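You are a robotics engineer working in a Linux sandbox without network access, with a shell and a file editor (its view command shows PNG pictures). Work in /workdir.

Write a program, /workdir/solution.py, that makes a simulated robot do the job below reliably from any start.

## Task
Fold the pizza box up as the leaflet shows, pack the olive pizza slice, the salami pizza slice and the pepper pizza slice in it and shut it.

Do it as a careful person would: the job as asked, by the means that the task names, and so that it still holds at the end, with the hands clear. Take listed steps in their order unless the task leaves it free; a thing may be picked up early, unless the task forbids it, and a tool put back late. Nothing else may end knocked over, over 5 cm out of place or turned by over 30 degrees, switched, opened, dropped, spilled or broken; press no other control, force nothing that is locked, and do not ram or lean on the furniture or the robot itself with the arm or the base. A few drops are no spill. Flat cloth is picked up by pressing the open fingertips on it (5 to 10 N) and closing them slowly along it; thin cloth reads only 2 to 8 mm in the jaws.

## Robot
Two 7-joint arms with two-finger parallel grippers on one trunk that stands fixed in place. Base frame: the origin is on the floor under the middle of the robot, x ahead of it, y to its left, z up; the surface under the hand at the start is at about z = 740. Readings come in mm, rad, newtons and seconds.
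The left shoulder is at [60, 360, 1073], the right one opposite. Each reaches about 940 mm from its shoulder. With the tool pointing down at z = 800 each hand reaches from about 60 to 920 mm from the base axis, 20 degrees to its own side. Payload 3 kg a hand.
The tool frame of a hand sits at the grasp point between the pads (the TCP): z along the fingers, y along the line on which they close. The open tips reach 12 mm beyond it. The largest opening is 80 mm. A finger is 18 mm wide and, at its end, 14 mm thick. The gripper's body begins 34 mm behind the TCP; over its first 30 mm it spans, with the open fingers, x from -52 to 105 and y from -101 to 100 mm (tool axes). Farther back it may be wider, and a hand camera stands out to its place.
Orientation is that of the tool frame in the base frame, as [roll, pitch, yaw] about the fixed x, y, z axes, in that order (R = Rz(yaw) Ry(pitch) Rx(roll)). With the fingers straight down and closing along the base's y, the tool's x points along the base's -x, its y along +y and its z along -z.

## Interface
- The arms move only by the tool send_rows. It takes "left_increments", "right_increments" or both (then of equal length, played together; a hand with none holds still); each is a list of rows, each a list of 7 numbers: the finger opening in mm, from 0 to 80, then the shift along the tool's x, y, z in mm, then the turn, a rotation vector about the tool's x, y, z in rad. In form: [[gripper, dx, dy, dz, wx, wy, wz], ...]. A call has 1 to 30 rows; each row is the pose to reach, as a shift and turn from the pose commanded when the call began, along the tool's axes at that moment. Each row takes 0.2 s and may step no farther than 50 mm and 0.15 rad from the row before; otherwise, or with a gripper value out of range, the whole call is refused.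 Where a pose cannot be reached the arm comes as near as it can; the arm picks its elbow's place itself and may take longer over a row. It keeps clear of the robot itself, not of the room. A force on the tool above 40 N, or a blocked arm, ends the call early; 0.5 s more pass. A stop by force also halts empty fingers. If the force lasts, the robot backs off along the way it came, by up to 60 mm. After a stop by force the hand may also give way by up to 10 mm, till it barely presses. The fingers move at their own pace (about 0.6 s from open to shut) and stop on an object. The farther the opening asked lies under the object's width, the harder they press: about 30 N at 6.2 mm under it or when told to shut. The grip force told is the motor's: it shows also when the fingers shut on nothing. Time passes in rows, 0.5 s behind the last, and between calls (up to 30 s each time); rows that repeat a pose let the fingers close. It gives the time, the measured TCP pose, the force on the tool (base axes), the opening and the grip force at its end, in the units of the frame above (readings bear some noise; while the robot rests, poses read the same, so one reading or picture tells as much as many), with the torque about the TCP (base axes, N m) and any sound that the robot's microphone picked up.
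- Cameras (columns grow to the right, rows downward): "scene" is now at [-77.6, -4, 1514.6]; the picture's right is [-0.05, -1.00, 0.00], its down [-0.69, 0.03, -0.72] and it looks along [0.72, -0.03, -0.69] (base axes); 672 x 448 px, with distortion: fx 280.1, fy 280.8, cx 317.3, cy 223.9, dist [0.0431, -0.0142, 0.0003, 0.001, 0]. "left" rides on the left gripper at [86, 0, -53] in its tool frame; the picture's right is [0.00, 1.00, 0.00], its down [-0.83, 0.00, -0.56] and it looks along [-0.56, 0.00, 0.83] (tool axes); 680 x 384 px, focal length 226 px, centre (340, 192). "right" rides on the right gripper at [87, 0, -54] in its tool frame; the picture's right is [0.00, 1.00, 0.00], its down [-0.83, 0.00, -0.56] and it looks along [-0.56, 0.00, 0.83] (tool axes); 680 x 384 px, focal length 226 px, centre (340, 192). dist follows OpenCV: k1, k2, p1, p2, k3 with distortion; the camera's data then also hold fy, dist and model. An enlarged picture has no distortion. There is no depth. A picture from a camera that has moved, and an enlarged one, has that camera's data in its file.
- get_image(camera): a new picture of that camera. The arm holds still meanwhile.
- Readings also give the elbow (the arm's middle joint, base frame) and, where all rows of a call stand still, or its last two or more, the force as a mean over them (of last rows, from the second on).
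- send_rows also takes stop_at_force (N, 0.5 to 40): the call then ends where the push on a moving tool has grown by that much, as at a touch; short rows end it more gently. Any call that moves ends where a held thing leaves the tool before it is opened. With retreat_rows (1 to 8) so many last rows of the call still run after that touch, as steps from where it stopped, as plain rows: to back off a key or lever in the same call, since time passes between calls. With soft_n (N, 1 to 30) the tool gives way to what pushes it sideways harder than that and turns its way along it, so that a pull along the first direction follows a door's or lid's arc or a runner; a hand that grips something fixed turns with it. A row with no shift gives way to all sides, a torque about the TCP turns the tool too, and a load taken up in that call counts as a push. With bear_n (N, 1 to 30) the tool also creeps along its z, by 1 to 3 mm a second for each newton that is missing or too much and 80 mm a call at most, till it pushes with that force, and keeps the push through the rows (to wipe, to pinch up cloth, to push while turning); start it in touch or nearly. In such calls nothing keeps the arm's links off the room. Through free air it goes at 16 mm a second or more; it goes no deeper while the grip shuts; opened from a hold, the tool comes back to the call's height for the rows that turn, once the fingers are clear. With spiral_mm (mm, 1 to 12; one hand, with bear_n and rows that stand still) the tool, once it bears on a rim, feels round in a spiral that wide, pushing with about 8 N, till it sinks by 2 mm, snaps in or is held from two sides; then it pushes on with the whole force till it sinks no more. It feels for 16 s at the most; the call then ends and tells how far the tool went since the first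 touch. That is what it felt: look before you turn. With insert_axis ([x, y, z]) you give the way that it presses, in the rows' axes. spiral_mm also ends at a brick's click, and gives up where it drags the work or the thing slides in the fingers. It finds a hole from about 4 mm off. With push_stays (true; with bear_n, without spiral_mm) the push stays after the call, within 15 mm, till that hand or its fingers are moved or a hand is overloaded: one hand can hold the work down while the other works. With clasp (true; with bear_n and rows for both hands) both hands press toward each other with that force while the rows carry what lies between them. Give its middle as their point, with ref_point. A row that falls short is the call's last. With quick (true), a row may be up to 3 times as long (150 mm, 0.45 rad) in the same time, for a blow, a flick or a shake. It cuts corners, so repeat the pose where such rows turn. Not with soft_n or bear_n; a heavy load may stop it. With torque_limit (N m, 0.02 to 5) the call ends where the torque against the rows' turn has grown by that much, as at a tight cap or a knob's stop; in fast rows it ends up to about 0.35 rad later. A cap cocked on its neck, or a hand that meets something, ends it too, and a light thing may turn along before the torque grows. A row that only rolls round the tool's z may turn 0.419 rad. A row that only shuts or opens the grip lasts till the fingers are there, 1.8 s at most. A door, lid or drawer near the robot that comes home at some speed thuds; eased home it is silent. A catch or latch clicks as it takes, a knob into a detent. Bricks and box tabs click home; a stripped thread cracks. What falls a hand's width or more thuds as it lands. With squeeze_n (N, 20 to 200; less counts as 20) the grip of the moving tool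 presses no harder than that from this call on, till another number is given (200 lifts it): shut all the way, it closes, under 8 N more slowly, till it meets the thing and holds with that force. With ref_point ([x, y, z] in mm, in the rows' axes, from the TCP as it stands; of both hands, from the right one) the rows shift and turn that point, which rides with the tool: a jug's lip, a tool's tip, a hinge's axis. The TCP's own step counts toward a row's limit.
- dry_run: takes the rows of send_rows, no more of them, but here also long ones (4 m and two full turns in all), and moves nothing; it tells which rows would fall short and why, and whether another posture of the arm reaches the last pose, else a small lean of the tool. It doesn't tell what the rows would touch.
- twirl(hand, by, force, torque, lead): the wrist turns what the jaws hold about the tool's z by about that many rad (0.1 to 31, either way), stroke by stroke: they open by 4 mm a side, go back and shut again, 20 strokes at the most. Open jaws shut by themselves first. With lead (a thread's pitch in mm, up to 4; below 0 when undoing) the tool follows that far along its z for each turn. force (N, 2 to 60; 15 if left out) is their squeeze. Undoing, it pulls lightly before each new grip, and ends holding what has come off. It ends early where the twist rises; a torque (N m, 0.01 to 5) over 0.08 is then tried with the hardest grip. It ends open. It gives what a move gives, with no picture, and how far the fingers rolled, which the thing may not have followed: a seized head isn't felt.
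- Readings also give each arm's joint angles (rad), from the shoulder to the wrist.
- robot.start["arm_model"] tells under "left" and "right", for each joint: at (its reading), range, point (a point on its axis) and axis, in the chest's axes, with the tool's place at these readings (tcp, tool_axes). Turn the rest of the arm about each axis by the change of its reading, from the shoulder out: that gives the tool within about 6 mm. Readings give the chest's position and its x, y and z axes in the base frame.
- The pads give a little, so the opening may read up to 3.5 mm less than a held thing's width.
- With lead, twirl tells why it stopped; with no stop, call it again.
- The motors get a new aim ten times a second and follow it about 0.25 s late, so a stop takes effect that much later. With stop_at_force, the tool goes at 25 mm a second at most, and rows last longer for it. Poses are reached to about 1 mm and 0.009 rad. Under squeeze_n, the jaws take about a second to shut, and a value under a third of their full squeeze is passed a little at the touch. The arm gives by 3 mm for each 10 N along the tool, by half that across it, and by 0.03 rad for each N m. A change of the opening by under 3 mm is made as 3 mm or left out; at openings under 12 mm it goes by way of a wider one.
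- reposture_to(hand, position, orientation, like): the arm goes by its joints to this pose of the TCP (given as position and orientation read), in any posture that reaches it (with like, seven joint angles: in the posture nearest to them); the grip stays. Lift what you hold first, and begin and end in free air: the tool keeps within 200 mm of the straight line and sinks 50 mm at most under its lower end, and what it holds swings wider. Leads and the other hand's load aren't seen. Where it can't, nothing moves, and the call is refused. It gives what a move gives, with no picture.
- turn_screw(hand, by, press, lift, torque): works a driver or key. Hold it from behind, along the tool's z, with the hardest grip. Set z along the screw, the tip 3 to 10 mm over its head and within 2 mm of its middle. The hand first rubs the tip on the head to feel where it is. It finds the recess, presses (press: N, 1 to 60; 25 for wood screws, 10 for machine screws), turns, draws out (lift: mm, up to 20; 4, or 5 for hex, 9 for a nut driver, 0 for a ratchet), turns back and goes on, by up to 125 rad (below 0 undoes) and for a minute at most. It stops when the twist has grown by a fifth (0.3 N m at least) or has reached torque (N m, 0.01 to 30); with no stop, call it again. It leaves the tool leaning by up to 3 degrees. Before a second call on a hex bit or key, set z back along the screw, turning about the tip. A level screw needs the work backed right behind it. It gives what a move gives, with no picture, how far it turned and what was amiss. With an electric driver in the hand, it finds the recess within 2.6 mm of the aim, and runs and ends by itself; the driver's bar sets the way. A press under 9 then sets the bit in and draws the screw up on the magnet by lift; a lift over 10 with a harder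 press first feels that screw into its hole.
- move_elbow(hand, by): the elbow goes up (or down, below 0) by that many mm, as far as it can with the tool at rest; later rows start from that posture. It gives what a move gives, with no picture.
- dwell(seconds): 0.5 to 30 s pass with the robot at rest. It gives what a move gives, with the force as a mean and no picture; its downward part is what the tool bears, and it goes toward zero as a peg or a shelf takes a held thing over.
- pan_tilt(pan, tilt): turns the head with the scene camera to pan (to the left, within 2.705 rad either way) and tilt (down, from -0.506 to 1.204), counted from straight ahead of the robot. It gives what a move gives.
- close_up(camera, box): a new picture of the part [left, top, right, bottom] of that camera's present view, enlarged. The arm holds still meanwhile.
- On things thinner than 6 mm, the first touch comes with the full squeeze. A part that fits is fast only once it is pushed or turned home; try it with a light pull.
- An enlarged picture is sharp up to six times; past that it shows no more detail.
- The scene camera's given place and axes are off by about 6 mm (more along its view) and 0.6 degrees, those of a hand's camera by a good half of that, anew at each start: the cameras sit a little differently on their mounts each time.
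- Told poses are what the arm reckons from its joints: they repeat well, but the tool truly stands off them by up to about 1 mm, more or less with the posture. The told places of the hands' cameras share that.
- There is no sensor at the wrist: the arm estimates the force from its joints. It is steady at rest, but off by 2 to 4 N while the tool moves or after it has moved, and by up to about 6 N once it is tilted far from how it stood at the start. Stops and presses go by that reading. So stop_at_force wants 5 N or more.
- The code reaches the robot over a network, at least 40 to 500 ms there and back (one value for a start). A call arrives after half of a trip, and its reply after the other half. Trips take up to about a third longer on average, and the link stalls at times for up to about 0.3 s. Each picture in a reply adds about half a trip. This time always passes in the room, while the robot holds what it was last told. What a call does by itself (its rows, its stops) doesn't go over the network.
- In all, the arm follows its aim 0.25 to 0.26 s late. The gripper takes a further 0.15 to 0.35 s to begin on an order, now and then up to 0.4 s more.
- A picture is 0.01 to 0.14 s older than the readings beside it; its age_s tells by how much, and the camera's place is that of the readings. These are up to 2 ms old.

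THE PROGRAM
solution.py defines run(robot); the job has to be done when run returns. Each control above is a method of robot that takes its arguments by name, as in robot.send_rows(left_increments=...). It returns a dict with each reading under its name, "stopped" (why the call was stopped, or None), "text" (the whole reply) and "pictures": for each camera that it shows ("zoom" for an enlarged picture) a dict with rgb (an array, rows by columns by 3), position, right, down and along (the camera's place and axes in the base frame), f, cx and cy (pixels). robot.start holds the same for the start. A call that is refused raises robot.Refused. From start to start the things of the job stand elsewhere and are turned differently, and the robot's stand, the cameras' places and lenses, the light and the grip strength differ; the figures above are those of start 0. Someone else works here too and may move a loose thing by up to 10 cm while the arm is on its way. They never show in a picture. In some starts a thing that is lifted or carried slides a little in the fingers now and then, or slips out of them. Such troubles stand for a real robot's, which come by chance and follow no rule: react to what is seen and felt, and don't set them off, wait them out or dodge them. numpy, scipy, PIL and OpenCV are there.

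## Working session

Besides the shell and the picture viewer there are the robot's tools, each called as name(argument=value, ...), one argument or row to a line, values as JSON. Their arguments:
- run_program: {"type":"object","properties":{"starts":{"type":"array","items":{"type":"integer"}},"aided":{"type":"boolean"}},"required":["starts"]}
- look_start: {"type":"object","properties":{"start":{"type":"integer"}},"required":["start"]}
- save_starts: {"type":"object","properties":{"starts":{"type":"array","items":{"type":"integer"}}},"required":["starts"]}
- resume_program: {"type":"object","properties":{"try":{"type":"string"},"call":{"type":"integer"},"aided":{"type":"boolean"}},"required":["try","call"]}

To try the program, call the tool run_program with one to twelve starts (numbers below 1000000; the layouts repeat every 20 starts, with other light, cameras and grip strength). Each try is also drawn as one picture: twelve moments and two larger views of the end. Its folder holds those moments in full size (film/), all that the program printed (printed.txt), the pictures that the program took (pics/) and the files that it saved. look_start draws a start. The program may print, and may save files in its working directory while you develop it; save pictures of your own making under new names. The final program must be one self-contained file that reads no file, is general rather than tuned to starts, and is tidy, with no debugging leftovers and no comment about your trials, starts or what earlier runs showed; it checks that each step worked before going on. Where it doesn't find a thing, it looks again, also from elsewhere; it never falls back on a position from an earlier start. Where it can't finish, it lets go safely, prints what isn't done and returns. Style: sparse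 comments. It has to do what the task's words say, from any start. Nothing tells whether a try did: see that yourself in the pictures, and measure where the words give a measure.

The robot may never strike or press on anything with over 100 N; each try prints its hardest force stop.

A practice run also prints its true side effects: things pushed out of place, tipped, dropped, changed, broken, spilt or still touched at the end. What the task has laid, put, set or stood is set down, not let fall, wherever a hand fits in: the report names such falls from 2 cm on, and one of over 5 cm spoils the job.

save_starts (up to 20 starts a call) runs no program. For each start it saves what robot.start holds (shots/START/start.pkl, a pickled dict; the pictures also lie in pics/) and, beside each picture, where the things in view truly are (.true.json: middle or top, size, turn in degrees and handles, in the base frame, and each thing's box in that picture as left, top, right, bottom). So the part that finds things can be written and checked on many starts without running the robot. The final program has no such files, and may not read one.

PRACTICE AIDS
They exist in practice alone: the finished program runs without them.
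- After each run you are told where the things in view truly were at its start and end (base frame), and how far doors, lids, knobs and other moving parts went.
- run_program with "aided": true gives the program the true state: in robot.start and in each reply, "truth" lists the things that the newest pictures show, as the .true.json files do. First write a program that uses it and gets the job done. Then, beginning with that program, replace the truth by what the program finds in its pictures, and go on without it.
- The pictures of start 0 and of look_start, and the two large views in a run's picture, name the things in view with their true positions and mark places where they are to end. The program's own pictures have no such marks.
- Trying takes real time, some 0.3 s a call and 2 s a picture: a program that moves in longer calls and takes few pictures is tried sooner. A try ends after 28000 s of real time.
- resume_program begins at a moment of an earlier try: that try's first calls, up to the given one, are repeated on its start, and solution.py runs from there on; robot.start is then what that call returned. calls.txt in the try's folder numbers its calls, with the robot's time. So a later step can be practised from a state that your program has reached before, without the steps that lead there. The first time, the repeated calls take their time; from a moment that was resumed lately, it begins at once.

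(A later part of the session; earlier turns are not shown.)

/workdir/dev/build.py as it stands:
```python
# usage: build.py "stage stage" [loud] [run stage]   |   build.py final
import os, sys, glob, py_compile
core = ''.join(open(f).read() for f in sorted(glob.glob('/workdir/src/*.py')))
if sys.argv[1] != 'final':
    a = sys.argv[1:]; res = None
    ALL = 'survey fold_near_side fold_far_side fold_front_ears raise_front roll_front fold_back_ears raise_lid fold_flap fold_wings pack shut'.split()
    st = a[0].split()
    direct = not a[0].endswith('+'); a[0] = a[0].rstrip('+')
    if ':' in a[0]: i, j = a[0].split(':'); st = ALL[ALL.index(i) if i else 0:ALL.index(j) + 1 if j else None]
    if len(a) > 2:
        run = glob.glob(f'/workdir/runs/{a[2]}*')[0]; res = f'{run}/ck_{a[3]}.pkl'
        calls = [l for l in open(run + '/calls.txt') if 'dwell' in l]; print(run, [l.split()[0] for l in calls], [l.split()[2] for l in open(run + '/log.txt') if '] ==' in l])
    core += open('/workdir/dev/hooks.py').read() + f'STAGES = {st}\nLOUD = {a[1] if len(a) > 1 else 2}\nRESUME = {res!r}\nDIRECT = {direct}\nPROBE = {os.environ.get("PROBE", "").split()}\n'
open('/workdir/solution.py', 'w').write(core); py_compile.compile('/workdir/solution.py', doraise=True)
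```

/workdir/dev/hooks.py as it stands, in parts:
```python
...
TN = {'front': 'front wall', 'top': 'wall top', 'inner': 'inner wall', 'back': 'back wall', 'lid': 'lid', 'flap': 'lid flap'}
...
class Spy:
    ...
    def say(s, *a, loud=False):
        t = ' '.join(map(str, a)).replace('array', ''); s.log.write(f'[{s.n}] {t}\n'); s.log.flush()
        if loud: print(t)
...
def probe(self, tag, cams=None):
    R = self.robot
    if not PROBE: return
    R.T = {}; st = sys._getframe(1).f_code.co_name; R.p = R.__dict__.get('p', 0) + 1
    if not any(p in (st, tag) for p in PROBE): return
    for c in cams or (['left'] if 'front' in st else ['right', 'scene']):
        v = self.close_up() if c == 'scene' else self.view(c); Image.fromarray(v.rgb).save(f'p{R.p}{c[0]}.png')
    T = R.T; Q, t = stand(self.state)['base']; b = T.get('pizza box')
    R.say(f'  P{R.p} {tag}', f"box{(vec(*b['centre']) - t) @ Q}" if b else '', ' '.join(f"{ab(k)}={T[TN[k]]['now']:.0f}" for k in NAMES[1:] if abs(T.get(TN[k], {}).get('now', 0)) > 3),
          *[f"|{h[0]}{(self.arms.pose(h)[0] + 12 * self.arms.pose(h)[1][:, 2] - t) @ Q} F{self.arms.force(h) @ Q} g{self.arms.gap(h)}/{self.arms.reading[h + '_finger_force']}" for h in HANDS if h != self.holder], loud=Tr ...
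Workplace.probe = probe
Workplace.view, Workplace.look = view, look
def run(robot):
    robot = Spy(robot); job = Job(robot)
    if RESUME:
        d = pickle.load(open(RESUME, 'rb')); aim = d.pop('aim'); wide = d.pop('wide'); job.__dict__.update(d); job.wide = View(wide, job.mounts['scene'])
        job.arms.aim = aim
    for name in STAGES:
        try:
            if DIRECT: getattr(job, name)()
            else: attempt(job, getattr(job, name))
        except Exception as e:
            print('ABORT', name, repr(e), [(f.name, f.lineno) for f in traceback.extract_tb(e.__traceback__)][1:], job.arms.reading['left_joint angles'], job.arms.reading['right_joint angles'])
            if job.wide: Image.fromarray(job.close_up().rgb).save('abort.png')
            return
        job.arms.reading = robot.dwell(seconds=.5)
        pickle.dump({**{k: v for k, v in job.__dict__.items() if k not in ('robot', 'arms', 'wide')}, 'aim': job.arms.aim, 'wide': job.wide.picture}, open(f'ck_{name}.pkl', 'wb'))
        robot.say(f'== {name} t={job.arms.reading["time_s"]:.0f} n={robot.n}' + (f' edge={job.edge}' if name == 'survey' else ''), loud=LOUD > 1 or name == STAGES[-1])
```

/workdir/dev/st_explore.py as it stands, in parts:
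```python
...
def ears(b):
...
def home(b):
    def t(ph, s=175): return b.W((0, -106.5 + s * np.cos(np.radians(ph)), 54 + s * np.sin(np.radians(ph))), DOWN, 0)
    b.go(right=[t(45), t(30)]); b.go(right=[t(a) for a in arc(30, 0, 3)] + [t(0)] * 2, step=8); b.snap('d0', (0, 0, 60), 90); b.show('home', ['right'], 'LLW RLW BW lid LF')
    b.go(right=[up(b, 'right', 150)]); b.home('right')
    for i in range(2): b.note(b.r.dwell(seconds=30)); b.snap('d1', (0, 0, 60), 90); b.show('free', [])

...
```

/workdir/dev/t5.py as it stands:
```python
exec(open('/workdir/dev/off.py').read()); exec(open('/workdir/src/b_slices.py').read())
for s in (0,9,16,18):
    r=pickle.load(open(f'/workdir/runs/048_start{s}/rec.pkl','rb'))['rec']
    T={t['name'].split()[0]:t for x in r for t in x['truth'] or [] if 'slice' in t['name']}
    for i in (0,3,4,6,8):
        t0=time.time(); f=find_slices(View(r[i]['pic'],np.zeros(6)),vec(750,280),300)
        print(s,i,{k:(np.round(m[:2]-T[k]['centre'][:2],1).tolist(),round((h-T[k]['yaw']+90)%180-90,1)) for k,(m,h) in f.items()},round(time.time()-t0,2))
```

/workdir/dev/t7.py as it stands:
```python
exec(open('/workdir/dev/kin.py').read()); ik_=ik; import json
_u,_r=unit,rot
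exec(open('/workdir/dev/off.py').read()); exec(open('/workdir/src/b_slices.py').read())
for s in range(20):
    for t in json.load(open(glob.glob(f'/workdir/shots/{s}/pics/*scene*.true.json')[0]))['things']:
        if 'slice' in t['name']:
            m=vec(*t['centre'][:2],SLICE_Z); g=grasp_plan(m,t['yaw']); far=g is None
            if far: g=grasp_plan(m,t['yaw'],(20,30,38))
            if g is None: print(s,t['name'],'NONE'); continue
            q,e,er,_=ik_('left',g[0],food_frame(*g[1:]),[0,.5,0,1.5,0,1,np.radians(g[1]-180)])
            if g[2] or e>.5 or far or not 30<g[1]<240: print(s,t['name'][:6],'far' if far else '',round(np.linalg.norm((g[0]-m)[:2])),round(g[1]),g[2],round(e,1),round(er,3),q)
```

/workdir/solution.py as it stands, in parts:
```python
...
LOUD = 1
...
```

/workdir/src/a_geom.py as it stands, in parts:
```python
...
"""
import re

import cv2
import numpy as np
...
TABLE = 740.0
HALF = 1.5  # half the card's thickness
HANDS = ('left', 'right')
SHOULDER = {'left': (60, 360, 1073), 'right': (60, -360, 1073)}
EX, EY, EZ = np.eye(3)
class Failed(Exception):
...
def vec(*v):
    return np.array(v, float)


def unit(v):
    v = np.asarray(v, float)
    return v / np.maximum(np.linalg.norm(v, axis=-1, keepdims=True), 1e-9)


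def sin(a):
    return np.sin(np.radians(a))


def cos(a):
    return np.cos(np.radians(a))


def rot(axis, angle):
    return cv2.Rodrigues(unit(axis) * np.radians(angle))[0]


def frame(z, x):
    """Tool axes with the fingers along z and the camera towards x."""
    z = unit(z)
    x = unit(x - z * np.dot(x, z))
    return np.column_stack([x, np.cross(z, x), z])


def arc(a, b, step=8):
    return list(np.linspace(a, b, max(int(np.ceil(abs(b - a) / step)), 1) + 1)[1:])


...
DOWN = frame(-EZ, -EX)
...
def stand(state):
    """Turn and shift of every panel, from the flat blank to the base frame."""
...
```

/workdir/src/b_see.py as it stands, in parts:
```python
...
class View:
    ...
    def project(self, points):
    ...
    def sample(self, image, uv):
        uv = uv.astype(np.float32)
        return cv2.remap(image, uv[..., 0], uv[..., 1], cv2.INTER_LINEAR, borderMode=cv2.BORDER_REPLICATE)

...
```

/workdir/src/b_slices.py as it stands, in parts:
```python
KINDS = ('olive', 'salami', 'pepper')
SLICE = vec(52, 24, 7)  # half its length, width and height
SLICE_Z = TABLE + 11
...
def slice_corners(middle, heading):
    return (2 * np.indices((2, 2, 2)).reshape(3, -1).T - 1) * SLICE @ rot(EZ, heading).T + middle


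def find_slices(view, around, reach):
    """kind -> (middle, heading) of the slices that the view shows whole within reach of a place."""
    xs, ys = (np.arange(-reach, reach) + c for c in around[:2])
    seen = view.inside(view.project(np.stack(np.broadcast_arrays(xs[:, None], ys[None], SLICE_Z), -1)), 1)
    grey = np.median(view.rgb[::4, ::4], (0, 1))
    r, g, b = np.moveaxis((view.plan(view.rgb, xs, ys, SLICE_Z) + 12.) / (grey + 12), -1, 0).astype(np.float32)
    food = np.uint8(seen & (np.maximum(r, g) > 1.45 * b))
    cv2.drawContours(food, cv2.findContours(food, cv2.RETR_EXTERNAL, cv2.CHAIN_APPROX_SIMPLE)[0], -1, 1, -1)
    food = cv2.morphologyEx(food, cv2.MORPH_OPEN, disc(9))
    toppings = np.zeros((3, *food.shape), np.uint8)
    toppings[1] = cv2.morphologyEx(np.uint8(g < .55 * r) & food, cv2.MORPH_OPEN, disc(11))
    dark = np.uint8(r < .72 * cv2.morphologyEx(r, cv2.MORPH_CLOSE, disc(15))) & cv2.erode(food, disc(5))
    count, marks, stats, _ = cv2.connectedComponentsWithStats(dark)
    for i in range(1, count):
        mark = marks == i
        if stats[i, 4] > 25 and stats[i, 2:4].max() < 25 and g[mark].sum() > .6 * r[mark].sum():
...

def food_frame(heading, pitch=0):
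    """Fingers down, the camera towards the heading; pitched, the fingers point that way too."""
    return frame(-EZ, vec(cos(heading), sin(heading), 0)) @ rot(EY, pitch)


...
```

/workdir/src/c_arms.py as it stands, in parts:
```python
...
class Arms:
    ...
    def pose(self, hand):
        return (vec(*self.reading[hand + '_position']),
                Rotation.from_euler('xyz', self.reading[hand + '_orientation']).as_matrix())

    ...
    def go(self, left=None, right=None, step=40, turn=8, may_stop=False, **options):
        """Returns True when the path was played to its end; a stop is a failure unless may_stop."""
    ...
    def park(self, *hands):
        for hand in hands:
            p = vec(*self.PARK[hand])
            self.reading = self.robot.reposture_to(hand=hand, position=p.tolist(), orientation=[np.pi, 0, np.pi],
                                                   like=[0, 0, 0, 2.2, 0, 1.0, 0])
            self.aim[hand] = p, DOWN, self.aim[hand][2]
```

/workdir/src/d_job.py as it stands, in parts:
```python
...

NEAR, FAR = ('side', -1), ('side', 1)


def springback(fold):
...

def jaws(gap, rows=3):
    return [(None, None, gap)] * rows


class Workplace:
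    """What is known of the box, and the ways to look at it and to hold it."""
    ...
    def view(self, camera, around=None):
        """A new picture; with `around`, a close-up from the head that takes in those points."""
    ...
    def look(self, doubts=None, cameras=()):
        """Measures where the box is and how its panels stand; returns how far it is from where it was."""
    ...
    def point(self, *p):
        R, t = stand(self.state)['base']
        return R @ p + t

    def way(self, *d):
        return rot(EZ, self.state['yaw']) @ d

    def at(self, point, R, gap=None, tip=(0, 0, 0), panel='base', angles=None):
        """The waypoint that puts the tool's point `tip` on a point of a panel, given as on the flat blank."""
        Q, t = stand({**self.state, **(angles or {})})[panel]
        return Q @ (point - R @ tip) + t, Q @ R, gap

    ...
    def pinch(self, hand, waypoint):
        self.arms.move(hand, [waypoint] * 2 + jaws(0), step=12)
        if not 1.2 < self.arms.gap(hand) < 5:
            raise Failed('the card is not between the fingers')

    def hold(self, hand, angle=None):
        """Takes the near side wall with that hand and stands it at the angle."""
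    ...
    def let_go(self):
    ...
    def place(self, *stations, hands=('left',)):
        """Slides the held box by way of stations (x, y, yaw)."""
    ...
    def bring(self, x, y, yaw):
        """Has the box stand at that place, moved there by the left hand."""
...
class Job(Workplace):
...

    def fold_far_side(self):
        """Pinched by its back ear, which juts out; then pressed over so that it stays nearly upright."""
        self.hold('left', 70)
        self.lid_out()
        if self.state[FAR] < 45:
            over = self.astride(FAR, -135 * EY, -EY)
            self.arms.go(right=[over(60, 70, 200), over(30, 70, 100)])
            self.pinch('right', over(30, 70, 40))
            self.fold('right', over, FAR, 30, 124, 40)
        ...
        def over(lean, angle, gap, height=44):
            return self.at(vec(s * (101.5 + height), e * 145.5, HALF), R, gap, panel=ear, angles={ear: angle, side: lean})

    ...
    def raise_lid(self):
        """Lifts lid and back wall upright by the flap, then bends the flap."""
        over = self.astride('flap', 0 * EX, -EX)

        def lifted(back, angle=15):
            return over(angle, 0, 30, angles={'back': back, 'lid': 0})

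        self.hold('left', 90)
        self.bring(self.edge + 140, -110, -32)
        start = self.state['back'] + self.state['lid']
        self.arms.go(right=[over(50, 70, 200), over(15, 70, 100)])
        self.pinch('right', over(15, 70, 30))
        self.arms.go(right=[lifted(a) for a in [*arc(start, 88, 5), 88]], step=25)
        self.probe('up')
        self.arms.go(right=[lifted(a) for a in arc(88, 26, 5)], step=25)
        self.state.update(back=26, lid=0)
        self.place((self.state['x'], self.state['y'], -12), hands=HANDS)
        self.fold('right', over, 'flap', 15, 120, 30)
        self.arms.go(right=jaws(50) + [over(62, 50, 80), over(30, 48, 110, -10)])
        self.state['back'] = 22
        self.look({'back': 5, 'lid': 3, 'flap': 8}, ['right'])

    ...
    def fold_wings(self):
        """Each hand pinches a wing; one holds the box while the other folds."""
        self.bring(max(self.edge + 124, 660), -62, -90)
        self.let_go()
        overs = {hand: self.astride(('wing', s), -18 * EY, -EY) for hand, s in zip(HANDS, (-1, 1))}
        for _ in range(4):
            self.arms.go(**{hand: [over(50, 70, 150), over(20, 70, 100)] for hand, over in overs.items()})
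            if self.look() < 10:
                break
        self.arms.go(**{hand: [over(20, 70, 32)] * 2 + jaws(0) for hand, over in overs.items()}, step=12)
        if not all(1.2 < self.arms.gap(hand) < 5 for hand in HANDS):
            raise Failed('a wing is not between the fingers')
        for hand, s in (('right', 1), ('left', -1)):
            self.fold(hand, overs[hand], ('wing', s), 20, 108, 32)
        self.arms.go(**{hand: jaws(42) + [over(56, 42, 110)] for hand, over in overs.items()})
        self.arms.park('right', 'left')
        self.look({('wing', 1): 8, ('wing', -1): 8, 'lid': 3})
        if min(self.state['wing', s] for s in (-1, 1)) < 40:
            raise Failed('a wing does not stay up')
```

```bash
cd /workdir && python3 - <<'E'
p='src/b_slices.py'; s=open(p).read()
s=s[:s.index("def food_frame")]
s=s.replace('''    grey = np.median(view.rgb[::4, ::4], (0, 1))
    r, g, b = np.moveaxis((view.plan(view.rgb, xs, ys, SLICE_Z) + 12.) / (grey + 12), -1, 0).astype(np.float32)
    food = np.uint8(seen & (np.maximum(r, g) > 1.45 * b))
''','''    r, g, food = food_colours(view, points)
    food = np.uint8(food & view.inside(view.project(points), 1))
''').replace('''    seen = view.inside(view.project(np.stack(np.broadcast_arrays(xs[:, None], ys[None], SLICE_Z), -1)), 1)
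''','''    points = np.stack(np.broadcast_arrays(xs[:, None], ys[None], SLICE_Z), -1)
''').replace('''def find_slices(''','''def food_colours(view, points):
    """Red and green at a grid of points, against the picture's grey, and where the colour is that of pizza."""
    grey = np.median(view.rgb[::4, ::4], (0, 1))
    r, g, b = np.moveaxis((view.sample(view.rgb, view.project(points)) + 12.) / (grey + 12), -1, 0).astype(np.float32)
    return r, g, np.maximum(r, g) > 1.45 * b


def find_slices(''')
s+='''def overlap(a, b, margin):
    a, b = ((tuple(middle[:2]), tuple(2 * SLICE[:2] + margin), heading) for middle, heading in (a, b))
    return cv2.rotatedRectangleIntersection(a, b)[0] != cv2.INTERSECT_NONE


def food_frame(camera, pitch=0, roll=0):
    """Fingers down and the camera towards that heading, then leant."""
    return frame(-EZ, vec(cos(camera), sin(camera), 0)) @ rot(EY, pitch) @ rot(EX, roll)


def grasp_plan(middle, heading, offsets=(0, 10)):
    """The plainest left-hand grasp of a slice that is within reach: TCP and (camera heading, pitch, roll)."""
    shoulder = vec(*SHOULDER['left'])
    outward = np.degrees(np.arctan2(*(middle - shoulder)[1::-1]))
    plans = []
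    for turn in (heading + vec(0, 180) - outward + 20) % 360 - 20:
        camera, side = outward + turn, np.sign(cos(turn))
        for pitch, roll, offset in product(side * np.arange(0, 21 + 5 * side, 2.5), (0, -2.5, 2.5, -5, 5), offsets):
            p = middle + (-side * offset * cos(camera), -side * offset * sin(camera), 9 + .1 * abs(pitch) + .4 * abs(roll))
            z = food_frame(camera, pitch, roll)[:, 2]
            wrist = p - 207 * z - shoulder
            if turn < 288 and np.hypot(wrist @ z, np.linalg.norm(np.cross(wrist, z)) - 88) < 714:
                plans.append((abs(pitch) + 3 * abs(roll) + 1.5 * offset + .04 * abs(camera - 135), p, vec(camera, pitch, roll)))
    return min(plans, key=lambda plan: plan[0])[1:] if plans else None
'''
open(p,'w').write(s)
p='src/a_geom.py'; s=open(p).read(); s=s.replace("import re\n","import re\nfrom itertools import product\n"); open(p,'w').write(s)
p='src/d_job.py'; s=open(p).read()
s=s.replace("        self.bring(max(self.edge + 124, 660), -62, -90)\n        self.let_go()\n        overs","        self.for_packing()\n        overs")
s=s.replace('''    def fold_far_side(self):''','''    def for_packing(self):
        self.bring(max(self.edge + 124, 655), min(self.tray_side - 125, -45), -90)
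        self.let_go()

    def fold_far_side(self):''')
s+='''
    def slices(self):
        """Where the slices lie, as the head sees them; the left hand looks for any that it misses."""
        found = {}
        for y in (300, -100):
            around = vec(self.edge + 230, y, TABLE)
            found |= find_slices(self.view('scene', around + vec(*product((-250, 250), (-280, 280), (0,)))), around, 280)
        for y in (-100, 150, 400):
            if len(found) < len(KINDS):
                self.arms.go(left=[(vec(self.edge + 150, y, 980), DOWN, None)])
                found = find_slices(self.view('left'), vec(self.edge + 230, y, TABLE), 280) | found
        return found

    def take(self, kind, middle, heading):
        """Grips a slice lightly across its width and lifts it; one that is too far off is only drawn nearer."""
        height = 110
        for _ in range(8):
            plan = grasp_plan(middle, heading)
            p, lean = plan or grasp_plan(middle, heading, (20, 30, 38)) or (None, None)
            if p is None:
                break
            R = food_frame(*lean)
            if not height:
                self.arms.go(left=[(p, R, 66)] + jaws(52, 2) + jaws(43.5), step=12)
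                if plan:
                    self.arms.go(left=[self.arms.lifted('left', 15), self.arms.lifted('left', 68 + abs(lean[1]))], step=15)
                    return lean
                inward = R[:, 1] * (1, 1, 0) * np.sign(R[:, 1] @ (SHOULDER['left'] - middle))
                self.arms.go(left=[(p + 60 * inward + EZ, R, 43.5)] + jaws(62) + [(p + 60 * inward + 110 * EZ, R, 66)], step=12)
                middle, height = middle + 60 * inward, 110
                continue
            self.swing(p + height * EZ, lean, 66)
            before = middle, heading
            middle, heading = find_slices(self.view('left'), middle, 170).get(kind, (None, None))
            if middle is None:
                break
            miss = np.linalg.norm(middle - before[0]) + 50 * abs(sin(heading - before[1]))
            height = 110 if miss > 25 else 45 if miss > 7 or height > 45 else 0
        raise Failed(f'the {kind} slice is not where it can be taken')

    def swing(self, p, lean, gap=None, **options):
        """Takes the left hand there with its camera passing on the left, as the wrist can turn."""
        start, R, _ = self.arms.aim['left']
        camera = (np.degrees(np.arctan2(R[1, 0], R[0, 0])) + 50) % 360 - 50
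        halfway = (start + p) / 2 + unit(SHOULDER['left'] - p) * (30, 30, 0)
        halfway[2] = max(start[2], p[2])
        path = [(halfway, food_frame((camera + lean[0]) / 2), gap)] * int(np.linalg.norm(p - start) > 100 or abs(camera - lean[0]) > 60)
        self.arms.go(left=path + [(p, food_frame(*lean), gap)], **options)

    def lay(self, spot, heading, tilt):
        """Carries the held slice into the box; its end, seen from the hand, tells how it sits in the fingers."""
        lean = vec((heading - 45) % 180 + 45, 0, 0)
        self.swing(vec(*spot[:2], TABLE + 88 + abs(tilt)), lean, step=30, turn=6)
        p, R = self.arms.pose('left')
        grid = np.stack(np.broadcast_arrays(np.arange(12., 90)[:, None], np.arange(-12., 13)[None], 4), -1)
        food = food_colours(self.view('left'), grid @ R.T + p)[2].mean(1) > .25
        if not food[:10].all():
            raise Failed('the slice is no longer in the fingers')
        slid = np.clip(12 + np.argmin([*food, False]) - SLICE[0], -22, 22) * R[:, 0]
        self.probe(f'slid{slid @ R[:, 0]:.0f}', ['left'])
        p = vec(*(spot - slid)[:2], TABLE + 21)
        self.arms.go(left=[(p + 55 * EZ, None, None)], step=15)
        self.arms.go(left=[(p, None, None)] * 2 + jaws(53) + [(p + 30 * EZ, None, 53)], step=8)
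        self.arms.go(left=[(p + 130 * EZ, None, 53)])

    def inside(self, middle, heading):
        R, t = stand(self.state)['base']
        return abs((slice_corners(middle, heading) - t) @ R + (0, 2, 0))[:, :2].max() < 103

    def pack(self):
        """One slice goes across the back of the box, the other two side by side in front of it."""
        self.for_packing()
        for _ in range(7):
            self.arms.park('left')
            self.look()
            found = self.slices()
            packed = {kind: place for kind, place in found.items() if self.inside(*place)}
            if len(packed) == len(KINDS):
                return
            kind = next((kind for kind in KINDS if kind in found and kind not in packed), None)
            if kind is None:
                raise Failed('a slice is not found')

            def spots(kind):
                places = [(self.point(x, y, 0), self.state['yaw'] + turn) for x, y, turn in SPOTS]
                return [p for p in places if not any(overlap(p, packed[k], 3) for k in packed if k != kind)]

            if not spots(kind):
                kind = max(packed, key=lambda k: len(spots(k)))
            lean = self.take(kind, *found[kind])
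            self.look()
            if not spots(kind):
                raise Failed('there is no room in the box')
            self.lay(*spots(kind)[0], lean[1])
        raise Failed('the slices do not stay in the box')

    def shut(self):
        """The fingertips squeeze both wings in and carry the lid over by them; then one finger presses it home."""
        def squeeze(s, back, lid, ahead=0, x=94.5, n=24, tilt=58, gap=0):
            p = self.at(vec(s * x, -157.5 - 160, HALF + n), DOWN, panel='lid', angles={'back': back, 'lid': lid})[0]
            R = rot(EZ, self.state['yaw']) @ frame(vec(-s * sin(tilt), 0, -cos(tilt)), -EY)
            return p + self.way(0, ahead, 0) - R @ (9, s * (14 + gap / 2), 12), R, gap

        def both(*stations, **options):
            self.arms.go(**{hand: [squeeze(s, *at) for at in stations] for hand, s in zip(HANDS, (-1, 1))}, **options)

        def between(*stations):
            return [a + k * (b - a) for a, b in zip(vec(*stations), stations[1:]) for k in (.25, .5, .75, 1)]

        self.look({'back': 3, 'lid': 3, ('wing', 1): 4, ('wing', -1): 4})
        rest = self.state['back'], self.state['lid'], 0
        both((*rest, 160, 100, 10, 30), (*rest, 140, 14, 10, 30))
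        both(*[(*rest, x, n, 10, 30) for x, n in ((122, 14), (112, 19), (103, 23), (94.5, 24))], step=5)
        self.probe('in', ['scene'])
        both(rest, step=10, turn=3.5)
        both(*between(rest, (55, 12, 0), (72, 27, 10)), step=15)
        self.probe('a', ['scene'])
        for station in ((85, 35, 20), (90, 42, 28), (90, 50, 34), (90, 58, 38), (90, 68, 38)):
            both(station, step=8)
            self.probe(str(station), ['scene', 'right'])
        self.arms.go(**{hand: [(self.arms.aim[hand][0] + self.way(s * dx, 0, dz), None, 0) for dx, dz in ((18, 0), (50, 70))]
                        for hand, s in zip(HANDS, (-1, 1))}, step=8)
        self.arms.park(*HANDS)
        self.state['x'], self.state['y'], _ = self.point(0, 30, 0)
        self.state.update({'back': 88, 'lid': 66, ('wing', 1): 88, ('wing', -1): 88})
        self.look({'lid': 8})

        def press(angle):
            return self.at(vec(0, -106.5 + 175 * cos(angle), 53 + 175 * sin(angle)), DOWN, 0, (0, 0, 12))

        start = 188 - self.state['back'] - self.state['lid']
        self.arms.go(right=[press(start + 15), press(start)])
        self.arms.go(right=[press(a) for a in [*arc(start, 0, 3), 0]], step=8)
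        self.probe('home', ['scene'])
        self.arms.go(right=[self.arms.lifted('right', 150)])
        self.arms.park('right')
        self.state.update(back=90, lid=89)
        self.look({'lid': 4})
'''
s=s.replace("NEAR, FAR = ('side', -1), ('side', 1)\n","NEAR, FAR = ('side', -1), ('side', 1)\nSPOTS = (0, -60, 0), (40, 30, 90), (-40, 30, 90)\n")
open(p,'w').write(s)
p='dev/hooks.py'; s=open(p).read()
s=s.replace("Workplace.probe = probe","""_fs = find_slices
def find_slices(view, around, reach):
    f = _fs(view, around, reach); R = SPY[0]; R.f = R.__dict__.get('f', 0) + 1; T = {k: R.T.get(k + ' pizza slice') for k in KINDS}
    pickle.dump(dict(pic={**view.picture, 'rgb': cv2.imencode('.png', view.rgb)[1]}, mount=view.mount, around=around, reach=reach, truth=T), open(f'sl{R.f:03d}.pkl', 'wb'))
    R.say(f'S{R.f}', sys._getframe(1).f_code.co_name, *[f"{k[0]}{m[:2] - T[k]['centre'][:2]}{(h - T[k]['yaw'] + 90) % 180 - 90:.0f}" if T[k] else f'{k[0]}@{m[:2]}' for k, (m, h) in f.items()], loud=LOUD > 1)
    return f
SPY = []
Workplace.probe = probe""").replace("job = Job(robot)\n","job = Job(robot); SPY.append(robot)\n")
s=s.replace("""*[f"|{h[0]}""","""*[f"{k[0]}{(vec(*T[k + ' pizza slice']['centre']) - t) @ Q}" for k in KINDS if st == 'lay' and k + ' pizza slice' in T], *[f"|{h[0]}""")
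s=s.replace("""if abs(T.get(TN[k], {}).get('now', 0)) > 3),
""","""if abs(T.get(TN[k], {}).get('now', 0)) > 3 and st != 'lay' and (st != 'shut' or k in ('back', 'lid') or k[0] == 'wing' or k[0] == 'ear' and k[2] < 0)),
""")
open(p,'w').write(s)
E
sed -i 's/food_frame(\*g\[1:\])/food_frame(*g[1])/; s/np.radians(g\[1\]-180)/np.radians(g[1][0]-180)/; s/if g\[2\] or e>.5 or far or not 30<g\[1\]<240/if g[1][1] or g[1][2] or e>.5 or far or not 30<g[1][0]<240/; s/round(g\[1\]),g\[2\]/g[1]/' dev/t7.py; python3 dev/t7.py; python3 dev/t5.py | grep " 8 {" | cut -c1-130; PROBE="lay shut" python3 dev/build.py pack:shut 2 053 fold_wings
```

```text
1 olive   0 [123.  -5.   0.] 0.0 0.0 [ 0.02  1.33  0.15  0.74 -0.09  1.03 -0.9 ]
2 olive   0 [146. -10.   0.] 0.0 0.0 [-0.21  1.34  0.14  0.73 -0.01  0.95 -0.78]
5 pepper far 20 [49. 25. -5.] 0.0 0.0 [ 0.17  1.36  0.01  0.74 -0.48  0.78 -1.84]
7 olive   0 [119.  -15.   -2.5] 0.0 0.0 [-0.02  1.36  0.23  0.73 -0.03  0.89 -1.03]
15 olive   0 [64.   7.5 -5. ] 0.0 0.0 [ 0.08  1.34  0.14  0.73 -0.28  0.97 -1.78]
17 pepper  0 [224.   -2.5   0. ] 0.0 0.0 [ 0.15  1.33 -0.06  0.73  0.02  1.06  0.89]
18 olive   0 [99. -5.  0.] 0.0 0.0 [ 0.11  1.33  0.19  0.74 -0.12  1.06 -1.2 ]
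0 8 {'olive': ([3.8, 0.8], 0.2), 'salami': ([3.4, 1.3], 0.5), 'pepper': ([2.7, 1.7], 0.4)} 0.08
9 8 {'pepper': ([-1.5, -1.4], -0.5), 'salami': ([-2.9, -2.1], -1.0), 'olive': ([-3.8, -2.2], -1.0)} 0.08
16 8 {'olive': ([0.6, -4.8], -0.0), 'salami': ([0.7, -5.8], 0.3), 'pepper': ([2.7, -6.8], 0.2)} 0.08
18 8 {'pepper': ([2.6, 0.0], 0.8), 'salami': ([4.1, 0.8], 0.3), 'olive': ([5.8, 1.7], 1.0)} 0.08
/workdir/runs/053_start0 ['15', '30', '49', '72', '82', '111', '148', '163', '172', '186'] ['roll_front', 'fold_back_ears', 'raise_lid', 'fold_flap', 'fold_wings']
```

resume_program(
  try="053_start0",
  call=186,
  aided=true,
)

```text
start 0: the program ran to its end; ended at 569 s after 101 calls; force stops 0; side effects: none; picture: runs/054_start0/film.png
truly, at the start (base frame, mm): pizza box middle [697.0, -176.0, 741.0], turned -169.0 degrees; olive pizza slice middle [666.0, 205.0, 753.0], turned -103.0 degrees; pizza box inside top [697.0, -178.0, 743.0], turned -169.0 degrees; salami pizza slice middle [748.0, 191.0, 753.0], turned -100.0 degrees; pepper pizza slice middle [831.0, 177.0, 753.0], turned -97.0 degrees; pizza box right side middle [572.0, -200.0, 741.0], turned to 0.0 degrees (shut 90.0, open 0.0); pizza box right front ear middle [547.0, -70.0, 741.0], turned to -0.0 degrees (shut 90.0, open 0.0); pizza box right back ear middle [596.0, -329.0, 741.0], turned to 0.0 degrees (shut 90.0, open 0.0); pizza tray middle [748.0, 191.0, 745.0], turned -100.0 degrees; pizza box front wall middle [672.0, -46.0, 741.0], turned to -0.0 degrees (shut 90.0, open 0.0); pizza box wall top middle [666.0, -18.0, 741.0], turned to -0.0 degrees (shut 90.0, open 0.0); pizza box inner wall middle [661.0, 10.0, 741.0], turned to 0.0 degrees (shut 90.0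, open 0.0); pizza box back wall middle [721.0, -306.0, 741.0], turned to -0.0 degrees (shut 90.0, open 0.0); pizza box right lid wing middle [631.0, -456.0, 741.0], turned to 0.0 degrees (shut 90.0, open 0.0); pizza box left side middle [821.0, -152.0, 741.0], turned to 0.0 degrees (shut 90.0, open 0.0)
truly, at the end (base frame, mm): pizza box middle [748.0, -51.0, 741.0], turned 90.0 degrees; olive pizza slice middle [697.0, -52.0, 752.0], turned -82.0 degrees; pizza box inside top [746.0, -51.0, 743.0], turned 90.0 degrees; salami pizza slice middle [787.0, -91.0, 752.0], turned 0.0 degrees; pepper pizza slice middle [782.0, -12.0, 752.0], turned 0.0 degrees; pizza box left lid wing middle [544.0, -161.0, 855.0], turned to 52.0 degrees (shut 90.0, open 0.0); pizza box right lid wing middle [543.0, 58.0, 855.0], turned to 51.6 degrees (shut 90.0, open 0.0); pizza box lid flap middle [490.0, -52.0, 935.0], turned to 94.6 degrees (shut 90.0, open 0.0); pizza box lid middle [533.0, -52.0, 842.0], turned to 30.4 degrees (shut 90.0, open 0.0); tea towel middle [382.0, 700.0, 853.0], its own corners [[496.0, 867.0, 851.0], [491.0, 865.0, 853.0], [492.0, 858.0, 854.0], [492.0, 854.0, 856.0]], 26% lying open; pizza tray middle [748.0, 191.0, 745.0], turned -100.0 degrees; pizza box left back ear middle [663.0, -132.0, 768.0], turned to 129.3 degrees (shut 90.0, open 0.0)
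truly, parts that move: pizza box right side turns from 90 (shut) to 0 (open) degrees: 0 at the start, 0 to 90.1 on the way, 88.7 at the end; pizza box right front ear turns from 90 (shut) to 0 (open) degrees: -0 at the start, -0 to 101 on the way, 89.7 at the end; pizza box right back ear turns from 90 (shut) to 0 (open) degrees: 0 at the start, 0 to 162.2 on the way, 111.6 at the end; pizza box front wall turns from 90 (shut) to 0 (open) degrees: -0 at the start, -0 to 91 on the way, 89.5 at the end; pizza box wall top turns from 90 (shut) to 0 (open) degrees: -0 at the start, -0 to 97 on the way, 80.7 at the end; pizza box inner wall turns from 90 (shut) to 0 (open) degrees: 0 at the start, 0 to 108.4 on the way, 98.4 at the end; pizza box back wall turns from 90 (shut) to 0 (open) degrees: -0 at the start, -0.5 to 61.6 on the way, 22.7 at the end; pizza box right lid wing turns from 90 (shut) to 0 (open) degrees: 0 at the start, 0 to 94.5 on the way, 51.6 at the end
 back=20 lid=3 flap=102 sn=89/89 wn=50 enF=90/90 enB=90/89 sf=90/90 wf=49/52 efF=90/90 efB=90 0.3s 
  P3 slid6 box[-1.3 -2.2  1. ]  o[  3.7 -60.2  12. ] s[39.6 34.8 12. ] p[-39.3  29.7  79. ] |l[-39.5  29.6  75.7] F[ 2.6 -0.8  0. ] g42.8/2.6 |r[ 369.1 -174.9  307.8] F[-0.3 -0.7  0.2] g41.8/0.0
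L9 pack (655,-51,-90) d=(2.2,-1.4,-0.1) tilt=0 ok=0.90 n=1 front=93 top=81 inner=98 back=20 lid=3 flap=102 sn=89/89 wn=50/52 enF=90 enB=90/89 sf=90/90 wf=49/52 efF=90 efB=90/90 0.3s 
S13 slices
S14 slices o[ 1.7 -1. ]0 s[ 1.  -1.3]0 p[ 0.5 -0.9]0
== pack t=514 n=68
L10 shut (655,-51,-90) d=(2.2,-1.4,-0.1) tilt=0 ok=0.91 n=1 front=93 top=81 inner=98 back=20 lid=3 flap=102 sn=89/89 wn=50/52 enF=90 enB=90/89 sf=90/90 wf=49/52 efF=90 efB=90/90 0.6s 
  P4 in box[-1.4 -2.2  1. ] back=20 wn=94 enB=89 wf=95 efB=90 |l[-124.1 -282.9   98.5] F[-4.8 -1.   0.5] g29.0/0.0 |r[ 124.  -283.6   98.9] F[ 6.5 -1.9  0.5] g29.0/0.0
  P5 a box[-0.5 89.8  1. ] back=61 lid=12 wn=93 enB=89 wf=92 |l[-103.7  -54.3  192.9] F[-3.6 -3.5  0.5] g0.0/23.1 |r[103.9 -54.6 193.1] F[ 6.8 -2.   2.7] g0.0/23.4
  P6 (85, 35, 20) box[-0.5 89.8  1. ] back=42 lid=62 wn=92 enB=89 wf=92 efB=90 |l[-103.8   19.3  167.8] F[-3.5 -3.4  0.8] g0.0/23.2 |r[104.   18.7 167.8] F[ 5.5 -1.5  1.4] g0.0/23.9
  P7 (90, 42, 28) box[-0.5 89.8  1. ] back=46 lid=73 wn=92 enB=122 wf=93 efB=127 |l[-104.    56.4  145.7] F[-3.1 -4.1  3.2] g0.0/23.5 |r[103.7  55.8 145.2] F[ 5.  -0.4  3.3] g0.0/23.0
  P8 (90, 50, 34) box[ 0.5 92.8  1. ] lid=72 wn=93 enB=147 wf=94 efB=148 |l[-103.2   74.5  126.2] F[-2.9 -3.4  2.4] g0.0/23.7 |r[102.8  73.7 125.3] F[ 3.9 -2.2  2.3] g0.0/23.3
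  P9 (90, 58, 38) box[-0.5 92.8  1. ] back=23 enB=112 efB=129 |l[-102.2   89.   105.6] F[ 1.2 -3.4  0.1] g0.0/23.5 |r[102.   88.3 104.4] F[ 0.4 -1.3  0.2] g0.0/23.3
  P10 (90, 68, 38) box[-0.5 92.8  1. ] back=23 enB=112 efB=129 |l[-102.3   98.    78.6] F[ 1.1 -3.4 -0.3] g0.0/22.7 |r[102.   97.1  78.1] F[ 1.6 -1.7 -1.5] g0.0/22.8
L11 shut (699,-53,-89) d=(-48.7,-1.9,0.8) tilt=0 ok=0.66 n=1 front=93 top=81 inner=98 back=96 lid=73/30 flap=102/95 sn=89 wn=88/52 enF=90 enB=90 sf=89 wf=88/52 efF=90 efB=90/129 0.6s 
  P11 home box[-1.2 48.7  1. ] back=23 lid=30 enB=112 efB=129 |l[-386.4 -213.5  307.8] F[ 1.5 -1.1  0.1] g0.0/23.6 |r[ 0.1 68.6 53. ] F[-2.4 -0.9  0.4] g0.0/22.8
L12 shut (686,-53,-90) d=(-62.5,-2.3,0.3) tilt=0 ok=0.63 n=1 front=93 top=81 inner=98 back=90 lid=89/30 flap=102/95 sn=89 wn=88/52 enF=90 enB=90 sf=90 wf=88/52 efF=90 efB=90/129 0.5s 
== shut t=568 n=101
```

```bash
cd /workdir
grep -E "slid|S[0-9]+ " runs/054_start0/log.txt | cut -c1-170 | head -16; python3 - <<'E'
p='/workdir/src/d_job.py'; s=open(p).read()
a=s.index("        both(*between(rest, (55, 12, 0)"); b=s.index("        self.arms.go(**{hand: [(self.arms.aim[hand][0] + self.way(s * dx")
s=s[:a]+'''        for station in ((30, 10, 0), (40, 17, 0), (50, 24, 0), (60, 30, 0), (70, 35, 0), (80, 38, 0), (88, 40, 0), (90, 40, 12), (90, 42, 24), (90, 50, 30), (90, 58, 34), (90, 66, 36)):
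            both(station, step=8)
            self.probe(str(station), ['scene', 'right'])
'''+s[b:]
open(p,'w').write(s)
p='/workdir/dev/hooks.py'; s=open(p).read()
s=s.replace("for h in HANDS if h != self.holder], loud=True)","for h in HANDS if h != self.holder and (st != 'shut' or h == 'right')], f\"tilt={b.get('tilt')}\" if b else '', loud=True)")
open(p,'w').write(s)
E
PROBE="shut" python3 dev/build.py shut 1 054 pack
```

```text
[12] S1 slices o[ 1.5 -2.1]0 s[ 1.7 -2.1]0 p[ 1.2 -2. ]0
[13] S2 slices
[15] S3 take o[-0.8  0.8]1 s[-0.3  0.9]0
[17] S4 take o[-0.8  0.5]0 s[-0.7  0.7]0
[24]   P1 slid4 box[-1.4 -2.1  1. ]  o[ -0.3 -60.1  80. ] s[-242.6   92.5   13. ] p[-228.7  175.5   13. ] |l[ -0.3 -59.5  75.2] F[ 0.6 -0.7 -1. ] g42.8/2.9 |r[ 368.8 -174
[30] S5 slices s[ 1.6 -2. ]0 p[ 1.2 -2. ]0
[31] S6 slices o[ 1.2 -1.5]0
[33] S7 take s[0.4 0.9]1 p[-0.3  0.5]0
[35] S8 take s[-0.3  0.2]1 p[-1.1  0.3]0
[42]   P2 slid6 box[-1.3 -2.2  1. ]  o[  3.7 -60.1  12. ] s[39.6 28.9 80. ] p[-228.5  175.6   13. ] |l[39.4 29.3 75.7] F[ 0.4 -0.9 -0.9] g42.8/3.2 |r[ 368.9 -174.6  307.9
[48] S9 slices p[ 1.2 -1.6]0
[49] S10 slices o[ 1.7 -1. ]0 s[ 0.5 -1.3]0
[51] S11 take p[0.1 0.6]0
[53] S12 take p[-0.3  0.3]0
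[60]   P3 slid6 box[-1.3 -2.2  1. ]  o[  3.7 -60.2  12. ] s[39.6 34.8 12. ] p[-39.3  29.7  79. ] |l[-39.5  29.6  75.7] F[ 2.6 -0.8  0. ] g42.8/2.6 |r[ 369.1 -174.9  307.8
[66] S13 slices
/workdir/runs/054_start0 ['15', '30', '49', '72', '82', '111', '148', '163', '172', '186', '254', '287'] ['pack', 'shut']
```

resume_program(
  try="054_start0",
  call=254,
  aided=true,
)

```text
start 0: the program ran to its end; ended at 583 s after 52 calls; force stops 0; side effects: none; picture: runs/055_start0/film.png
truly, at the start (base frame, mm): pizza box middle [697.0, -176.0, 741.0], turned -169.0 degrees; olive pizza slice middle [666.0, 205.0, 753.0], turned -103.0 degrees; pizza box inside top [697.0, -178.0, 743.0], turned -169.0 degrees; salami pizza slice middle [748.0, 191.0, 753.0], turned -100.0 degrees; pepper pizza slice middle [831.0, 177.0, 753.0], turned -97.0 degrees; pizza box right side middle [572.0, -200.0, 741.0], turned to 0.0 degrees (shut 90.0, open 0.0); pizza box right front ear middle [547.0, -70.0, 741.0], turned to -0.0 degrees (shut 90.0, open 0.0); pizza box right back ear middle [596.0, -329.0, 741.0], turned to 0.0 degrees (shut 90.0, open 0.0); pizza tray middle [748.0, 191.0, 745.0], turned -100.0 degrees; pizza box front wall middle [672.0, -46.0, 741.0], turned to -0.0 degrees (shut 90.0, open 0.0); pizza box wall top middle [666.0, -18.0, 741.0], turned to -0.0 degrees (shut 90.0, open 0.0); pizza box inner wall middle [661.0, 10.0, 741.0], turned to 0.0 degrees (shut 90.0, open 0.0); pizza box back wall middle [721.0, -306.0, 741.0], turned to -0.0 degrees (shut 90.0, open 0.0); pizza box right lid wing middle [631.0, -456.0, 741.0], turned to 0.0 degrees (shut 90.0, open 0.0); pizza box left side middle [821.0, -152.0, 741.0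], turned to 0.0 degrees (shut 90.0, open 0.0)
truly, at the end (base frame, mm): pizza box middle [738.0, -52.0, 741.0], turned 90.0 degrees; olive pizza slice middle [691.0, -59.0, 752.0], turned -77.0 degrees; pizza box inside top [737.0, -52.0, 743.0], turned 90.0 degrees; salami pizza slice middle [778.0, -92.0, 752.0], turned 0.0 degrees; pepper pizza slice middle [773.0, -13.0, 752.0], turned 0.0 degrees; pizza tray middle [748.0, 191.0, 745.0], turned -100.0 degrees; tea towel middle [382.0, 700.0, 853.0], its own corners [[496.0, 867.0, 851.0], [491.0, 865.0, 853.0], [492.0, 858.0, 854.0], [492.0, 854.0, 856.0]], 26% lying open; pizza box left back ear middle [664.0, -150.0, 767.0], turned to 172.0 degrees (shut 90.0, open 0.0); pizza box right back ear middle [663.0, 46.0, 767.0], turned to 172.0 degrees (shut 90.0, open 0.0)
truly, parts that move: pizza box right side turns from 90 (shut) to 0 (open) degrees: 0 at the start, 0 to 88.9 on the way, 88.2 at the end; pizza box right front ear turns from 90 (shut) to 0 (open) degrees: -0 at the start, -0 to 90.1 on the way, 90 at the end; pizza box right back ear turns from 90 (shut) to 0 (open) degrees: 0 at the start, 0 to 172 on the way, 172 at the end; pizza box front wall turns from 90 (shut) to 0 (open) degrees: -0 at the start, -0 to 89.6 on the way, 89.6 at the end; pizza box wall top turns from 90 (shut) to 0 (open) degrees: -0 at the start, -0 to 80.7 on the way, 78.4 at the end; pizza box inner wall turns from 90 (shut) to 0 (open) degrees: 0 at the start, 0 to 100.6 on the way, 100.6 at the end; pizza box back wall turns from 90 (shut) to 0 (open) degrees: -0 at the start, -0 to 58.1 on the way, 46.1 at the end; pizza box right lid wing turns from 90 (shut) to 0 (open) degrees: 0 at the start, 0 to 118.2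 on the way, 107.2 at the end
  P1 in box[-0.4 -2.2  1. ] back=20 wn=94 enB=89 wf=95 efB=90 |r[ 124.1 -283.6   98.5] F[ 6.8 -1.7  0.7] g29.0/0.0 tilt=0
  P2 (30, 10, 0) box[-1.4 -1.2  1. ] back=35 wn=94 enB=89 wf=93 efB=90 |r[ 103.3 -249.1  136.7] F[ 4.1 -0.9 -0.5] g0.0/23.3 tilt=0
  P3 (40, 17, 0) box[-1.4  3.8  2. ] back=47 lid=5 wn=93 enB=89 wf=92 efB=90 |r[ 103.2 -204.1  169.9] F[ 5.6 -2.2 -1.9] g0.0/23.6 tilt=0
  P4 (50, 24, 0) box[ 0.6 19.8  3. ] back=56 lid=7 wn=93 enB=89 wf=93 efB=90 |r[ 103.2 -151.5  189.6] F[ 5.3 -1.9 -0.8] g0.0/22.9 tilt=1
  P5 (60, 30, 0) box[-0.4 62.8  4. ] back=58 lid=8 wn=93 enB=89 wf=93 efB=90 |r[103.5 -98.4 194. ] F[ 6.4 -2.8 -0.5] g0.0/23.7 tilt=1
  P6 (70, 35, 0) box[-0.5 86.8  1. ] back=50 lid=28 wn=93 enB=89 wf=92 efB=90 |r[104.  -50.3 187.2] F[ 4.2 -2.6  3.7] g0.0/23.2 tilt=0
  P7 (80, 38, 0) box[-0.5 86.8  1. ] back=36 lid=60 wn=93 enB=89 wf=92 efB=90 |r[103.9 -10.1 171.2] F[ 4.8 -0.9  0.9] g0.0/23.0 tilt=0
  P8 (88, 40, 0) box[-0.5 86.8  1. ] back=29 lid=79 wn=92 enB=89 wf=92 efB=90 |r[103.8  18.2 153. ] F[ 5.4 -1.5  2. ] g0.0/23.4 tilt=0
  P9 (90, 40, 12) box[-0.5 87.8  1. ] back=36 lid=78 wn=92 enB=117 wf=93 efB=120 |r[103.8  36.  149.1] F[ 4.  -4.   2.1] g0.0/23.1 tilt=0
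  P10 (90, 42, 24) box[ 0.5 89.8  1. ] back=42 lid=77 wn=92 enB=147 wf=93 efB=151 |r[103.6  51.3 144.3] F[ 5.8 -1.5  0.9] g0.0/23.3 tilt=0
  P11 (90, 50, 30) box[ 0.5 89.8  1. ] back=45 lid=83 wn=93 enB=168 wf=95 efB=167 |r[103.2  70.5 125.4] F[ 4.1 -0.7 -0.6] g0.0/23.4 tilt=0
  P12 (90, 58, 34) box[ 0.5 88.8  1. ] lid=92 wn=94 enB=172 wf=95 efB=172 |r[103.   84.7 105.4] F[ 4.6 -2.1 -0.7] g0.0/23.6 tilt=0
  P13 (90, 66, 36) box[-0.5 87.8  1. ] lid=100 wn=96 enB=172 wf=96 efB=172 |r[102.3  94.2  83.7] F[ 2.8 -2.8  0.7] g0.0/23.5 tilt=0
L2 shut (694,-54,-89) d=(-49.1,-2.8,1.4) tilt=0 ok=0.65 n=1 front=93 top=81 inner=98 back=90 lid=73 flap=102 sn=89 wn=88/96 enF=90 enB=90/172 sf=90 wf=88/96 efF=90 efB=90/172 0.6s 
  P14 home box[-1.6 49.1  1. ] lid=116 wn=118 wf=118 |r[ 0.2 74.6 72.5] F[ 1.5  1.  29.9] g0.0/23.7 tilt=0
L3 shut (693,-54,-90) d=(-44.6,-2.2,0.0) tilt=0 ok=0.63 n=1 front=93 top=81 inner=98 back=87 lid=89 flap=102 sn=89 wn=88 enF=90 enB=90/172 sf=90 wf=88 efF=90 efB=90/172 0.5s 
== shut t=583 n=52
```

```bash
cd /workdir && sed -i 's/np.arange(-12., 13)\[None\], 4), -1)/np.arange(-12., 13)[None], 14), -1)/' src/d_job.py
```

```text
(no output)
```

```bash
cd /workdir
python3 - <<'E'
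p='/workdir/src/d_job.py'; s=open(p).read()
a=s.index("        def lifted(back, angle=15):"); b=s.index("        self.place((self.state['x'], self.state['y'], -12)")
s=s[:a]+'''        def lift(*stations):
            self.arms.go(right=[over(flap, 0, 30, angles={'back': back, 'lid': lid}) for back, lid, flap in between(*stations)], step=25)

        self.hold('left', 90)
        self.bring(self.edge + 140, -110, -32)
        self.arms.go(right=[over(50, 70, 200), over(15, 70, 100)])
        self.pinch('right', over(15, 70, 30))
        lift((self.state['back'], self.state['lid'], 15), (40, 5, 15), (70, 12, 10), (92, 23, 0))
        self.probe('up', ['scene', 'left'])
        lift((92, 23, 0), (70, 27, 8), (48, 42, 15))
        self.probe('up', ['scene', 'left'])
        lift((48, 42, 15), (30, 15, 15))
        self.state.update(back=30, lid=15)
'''+s[b:]
s=s.replace("        self.state['back'] = 22\n        self.look({'back': 5, 'lid': 3, 'flap': 8}","        self.look({'back': 5, 'lid': 4, 'flap': 8}")
s=s.replace('''        def between(*stations):
            return [a + k * (b - a) for a, b in zip(vec(*stations), stations[1:]) for k in (.25, .5, .75, 1)]

''','')
a=s.index("        def squeeze(s, back"); b=s.index("        def both(*stations")
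s=s[:a]+'''        def squeeze(s, back, lid, ahead=0, x=94.5, n=24, tilt=58, gap=0):
            p = self.at(vec(s * x, -157.5 - 160, HALF + n), DOWN, panel='lid', angles={'back': back, 'lid': lid})[0]
            R = rot(EZ, self.state['yaw']) @ rot(EX, -.3 * (back + lid - 20)) @ frame(vec(-s * sin(tilt), 0, -cos(tilt)), -EY)
            return p + self.way(0, ahead, 0) - R @ (9, s * (14 + gap / 2), 12), R, gap

'''+s[b:]
s=s.replace("((30, 10, 0), (40, 17, 0), (50, 24, 0), (60, 30, 0), (70, 35, 0), (80, 38, 0), (88, 40, 0), (90, 40, 12), (90, 42, 24), (90, 50, 30), (90, 58, 34), (90, 66, 36))",
 "((40, 22, 0), (50, 30, 0), (60, 37, 0), (70, 40, 0), (80, 42, 0), (88, 43, 3), (90, 45, 15), (90, 51, 22), (90, 58, 25), (90, 66, 26))")
s=s.replace("def jaws(gap","def between(*stations):\n    return [a + k * (b - a) for a, b in zip(vec(*stations), stations[1:]) for k in arc(0, 1, 5 / max(*abs(b - a), 5))]\n\n\ndef jaws(gap")
open(p,'w').write(s)
E
PROBE="shut up crimp" python3 dev/build.py raise_lid:shut 1 053 fold_back_ears
```

```text
/workdir/runs/053_start0 ['15', '30', '49', '72', '82', '111', '148', '163', '172', '186'] ['roll_front', 'fold_back_ears', 'raise_lid', 'fold_flap', 'fold_wings']
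```

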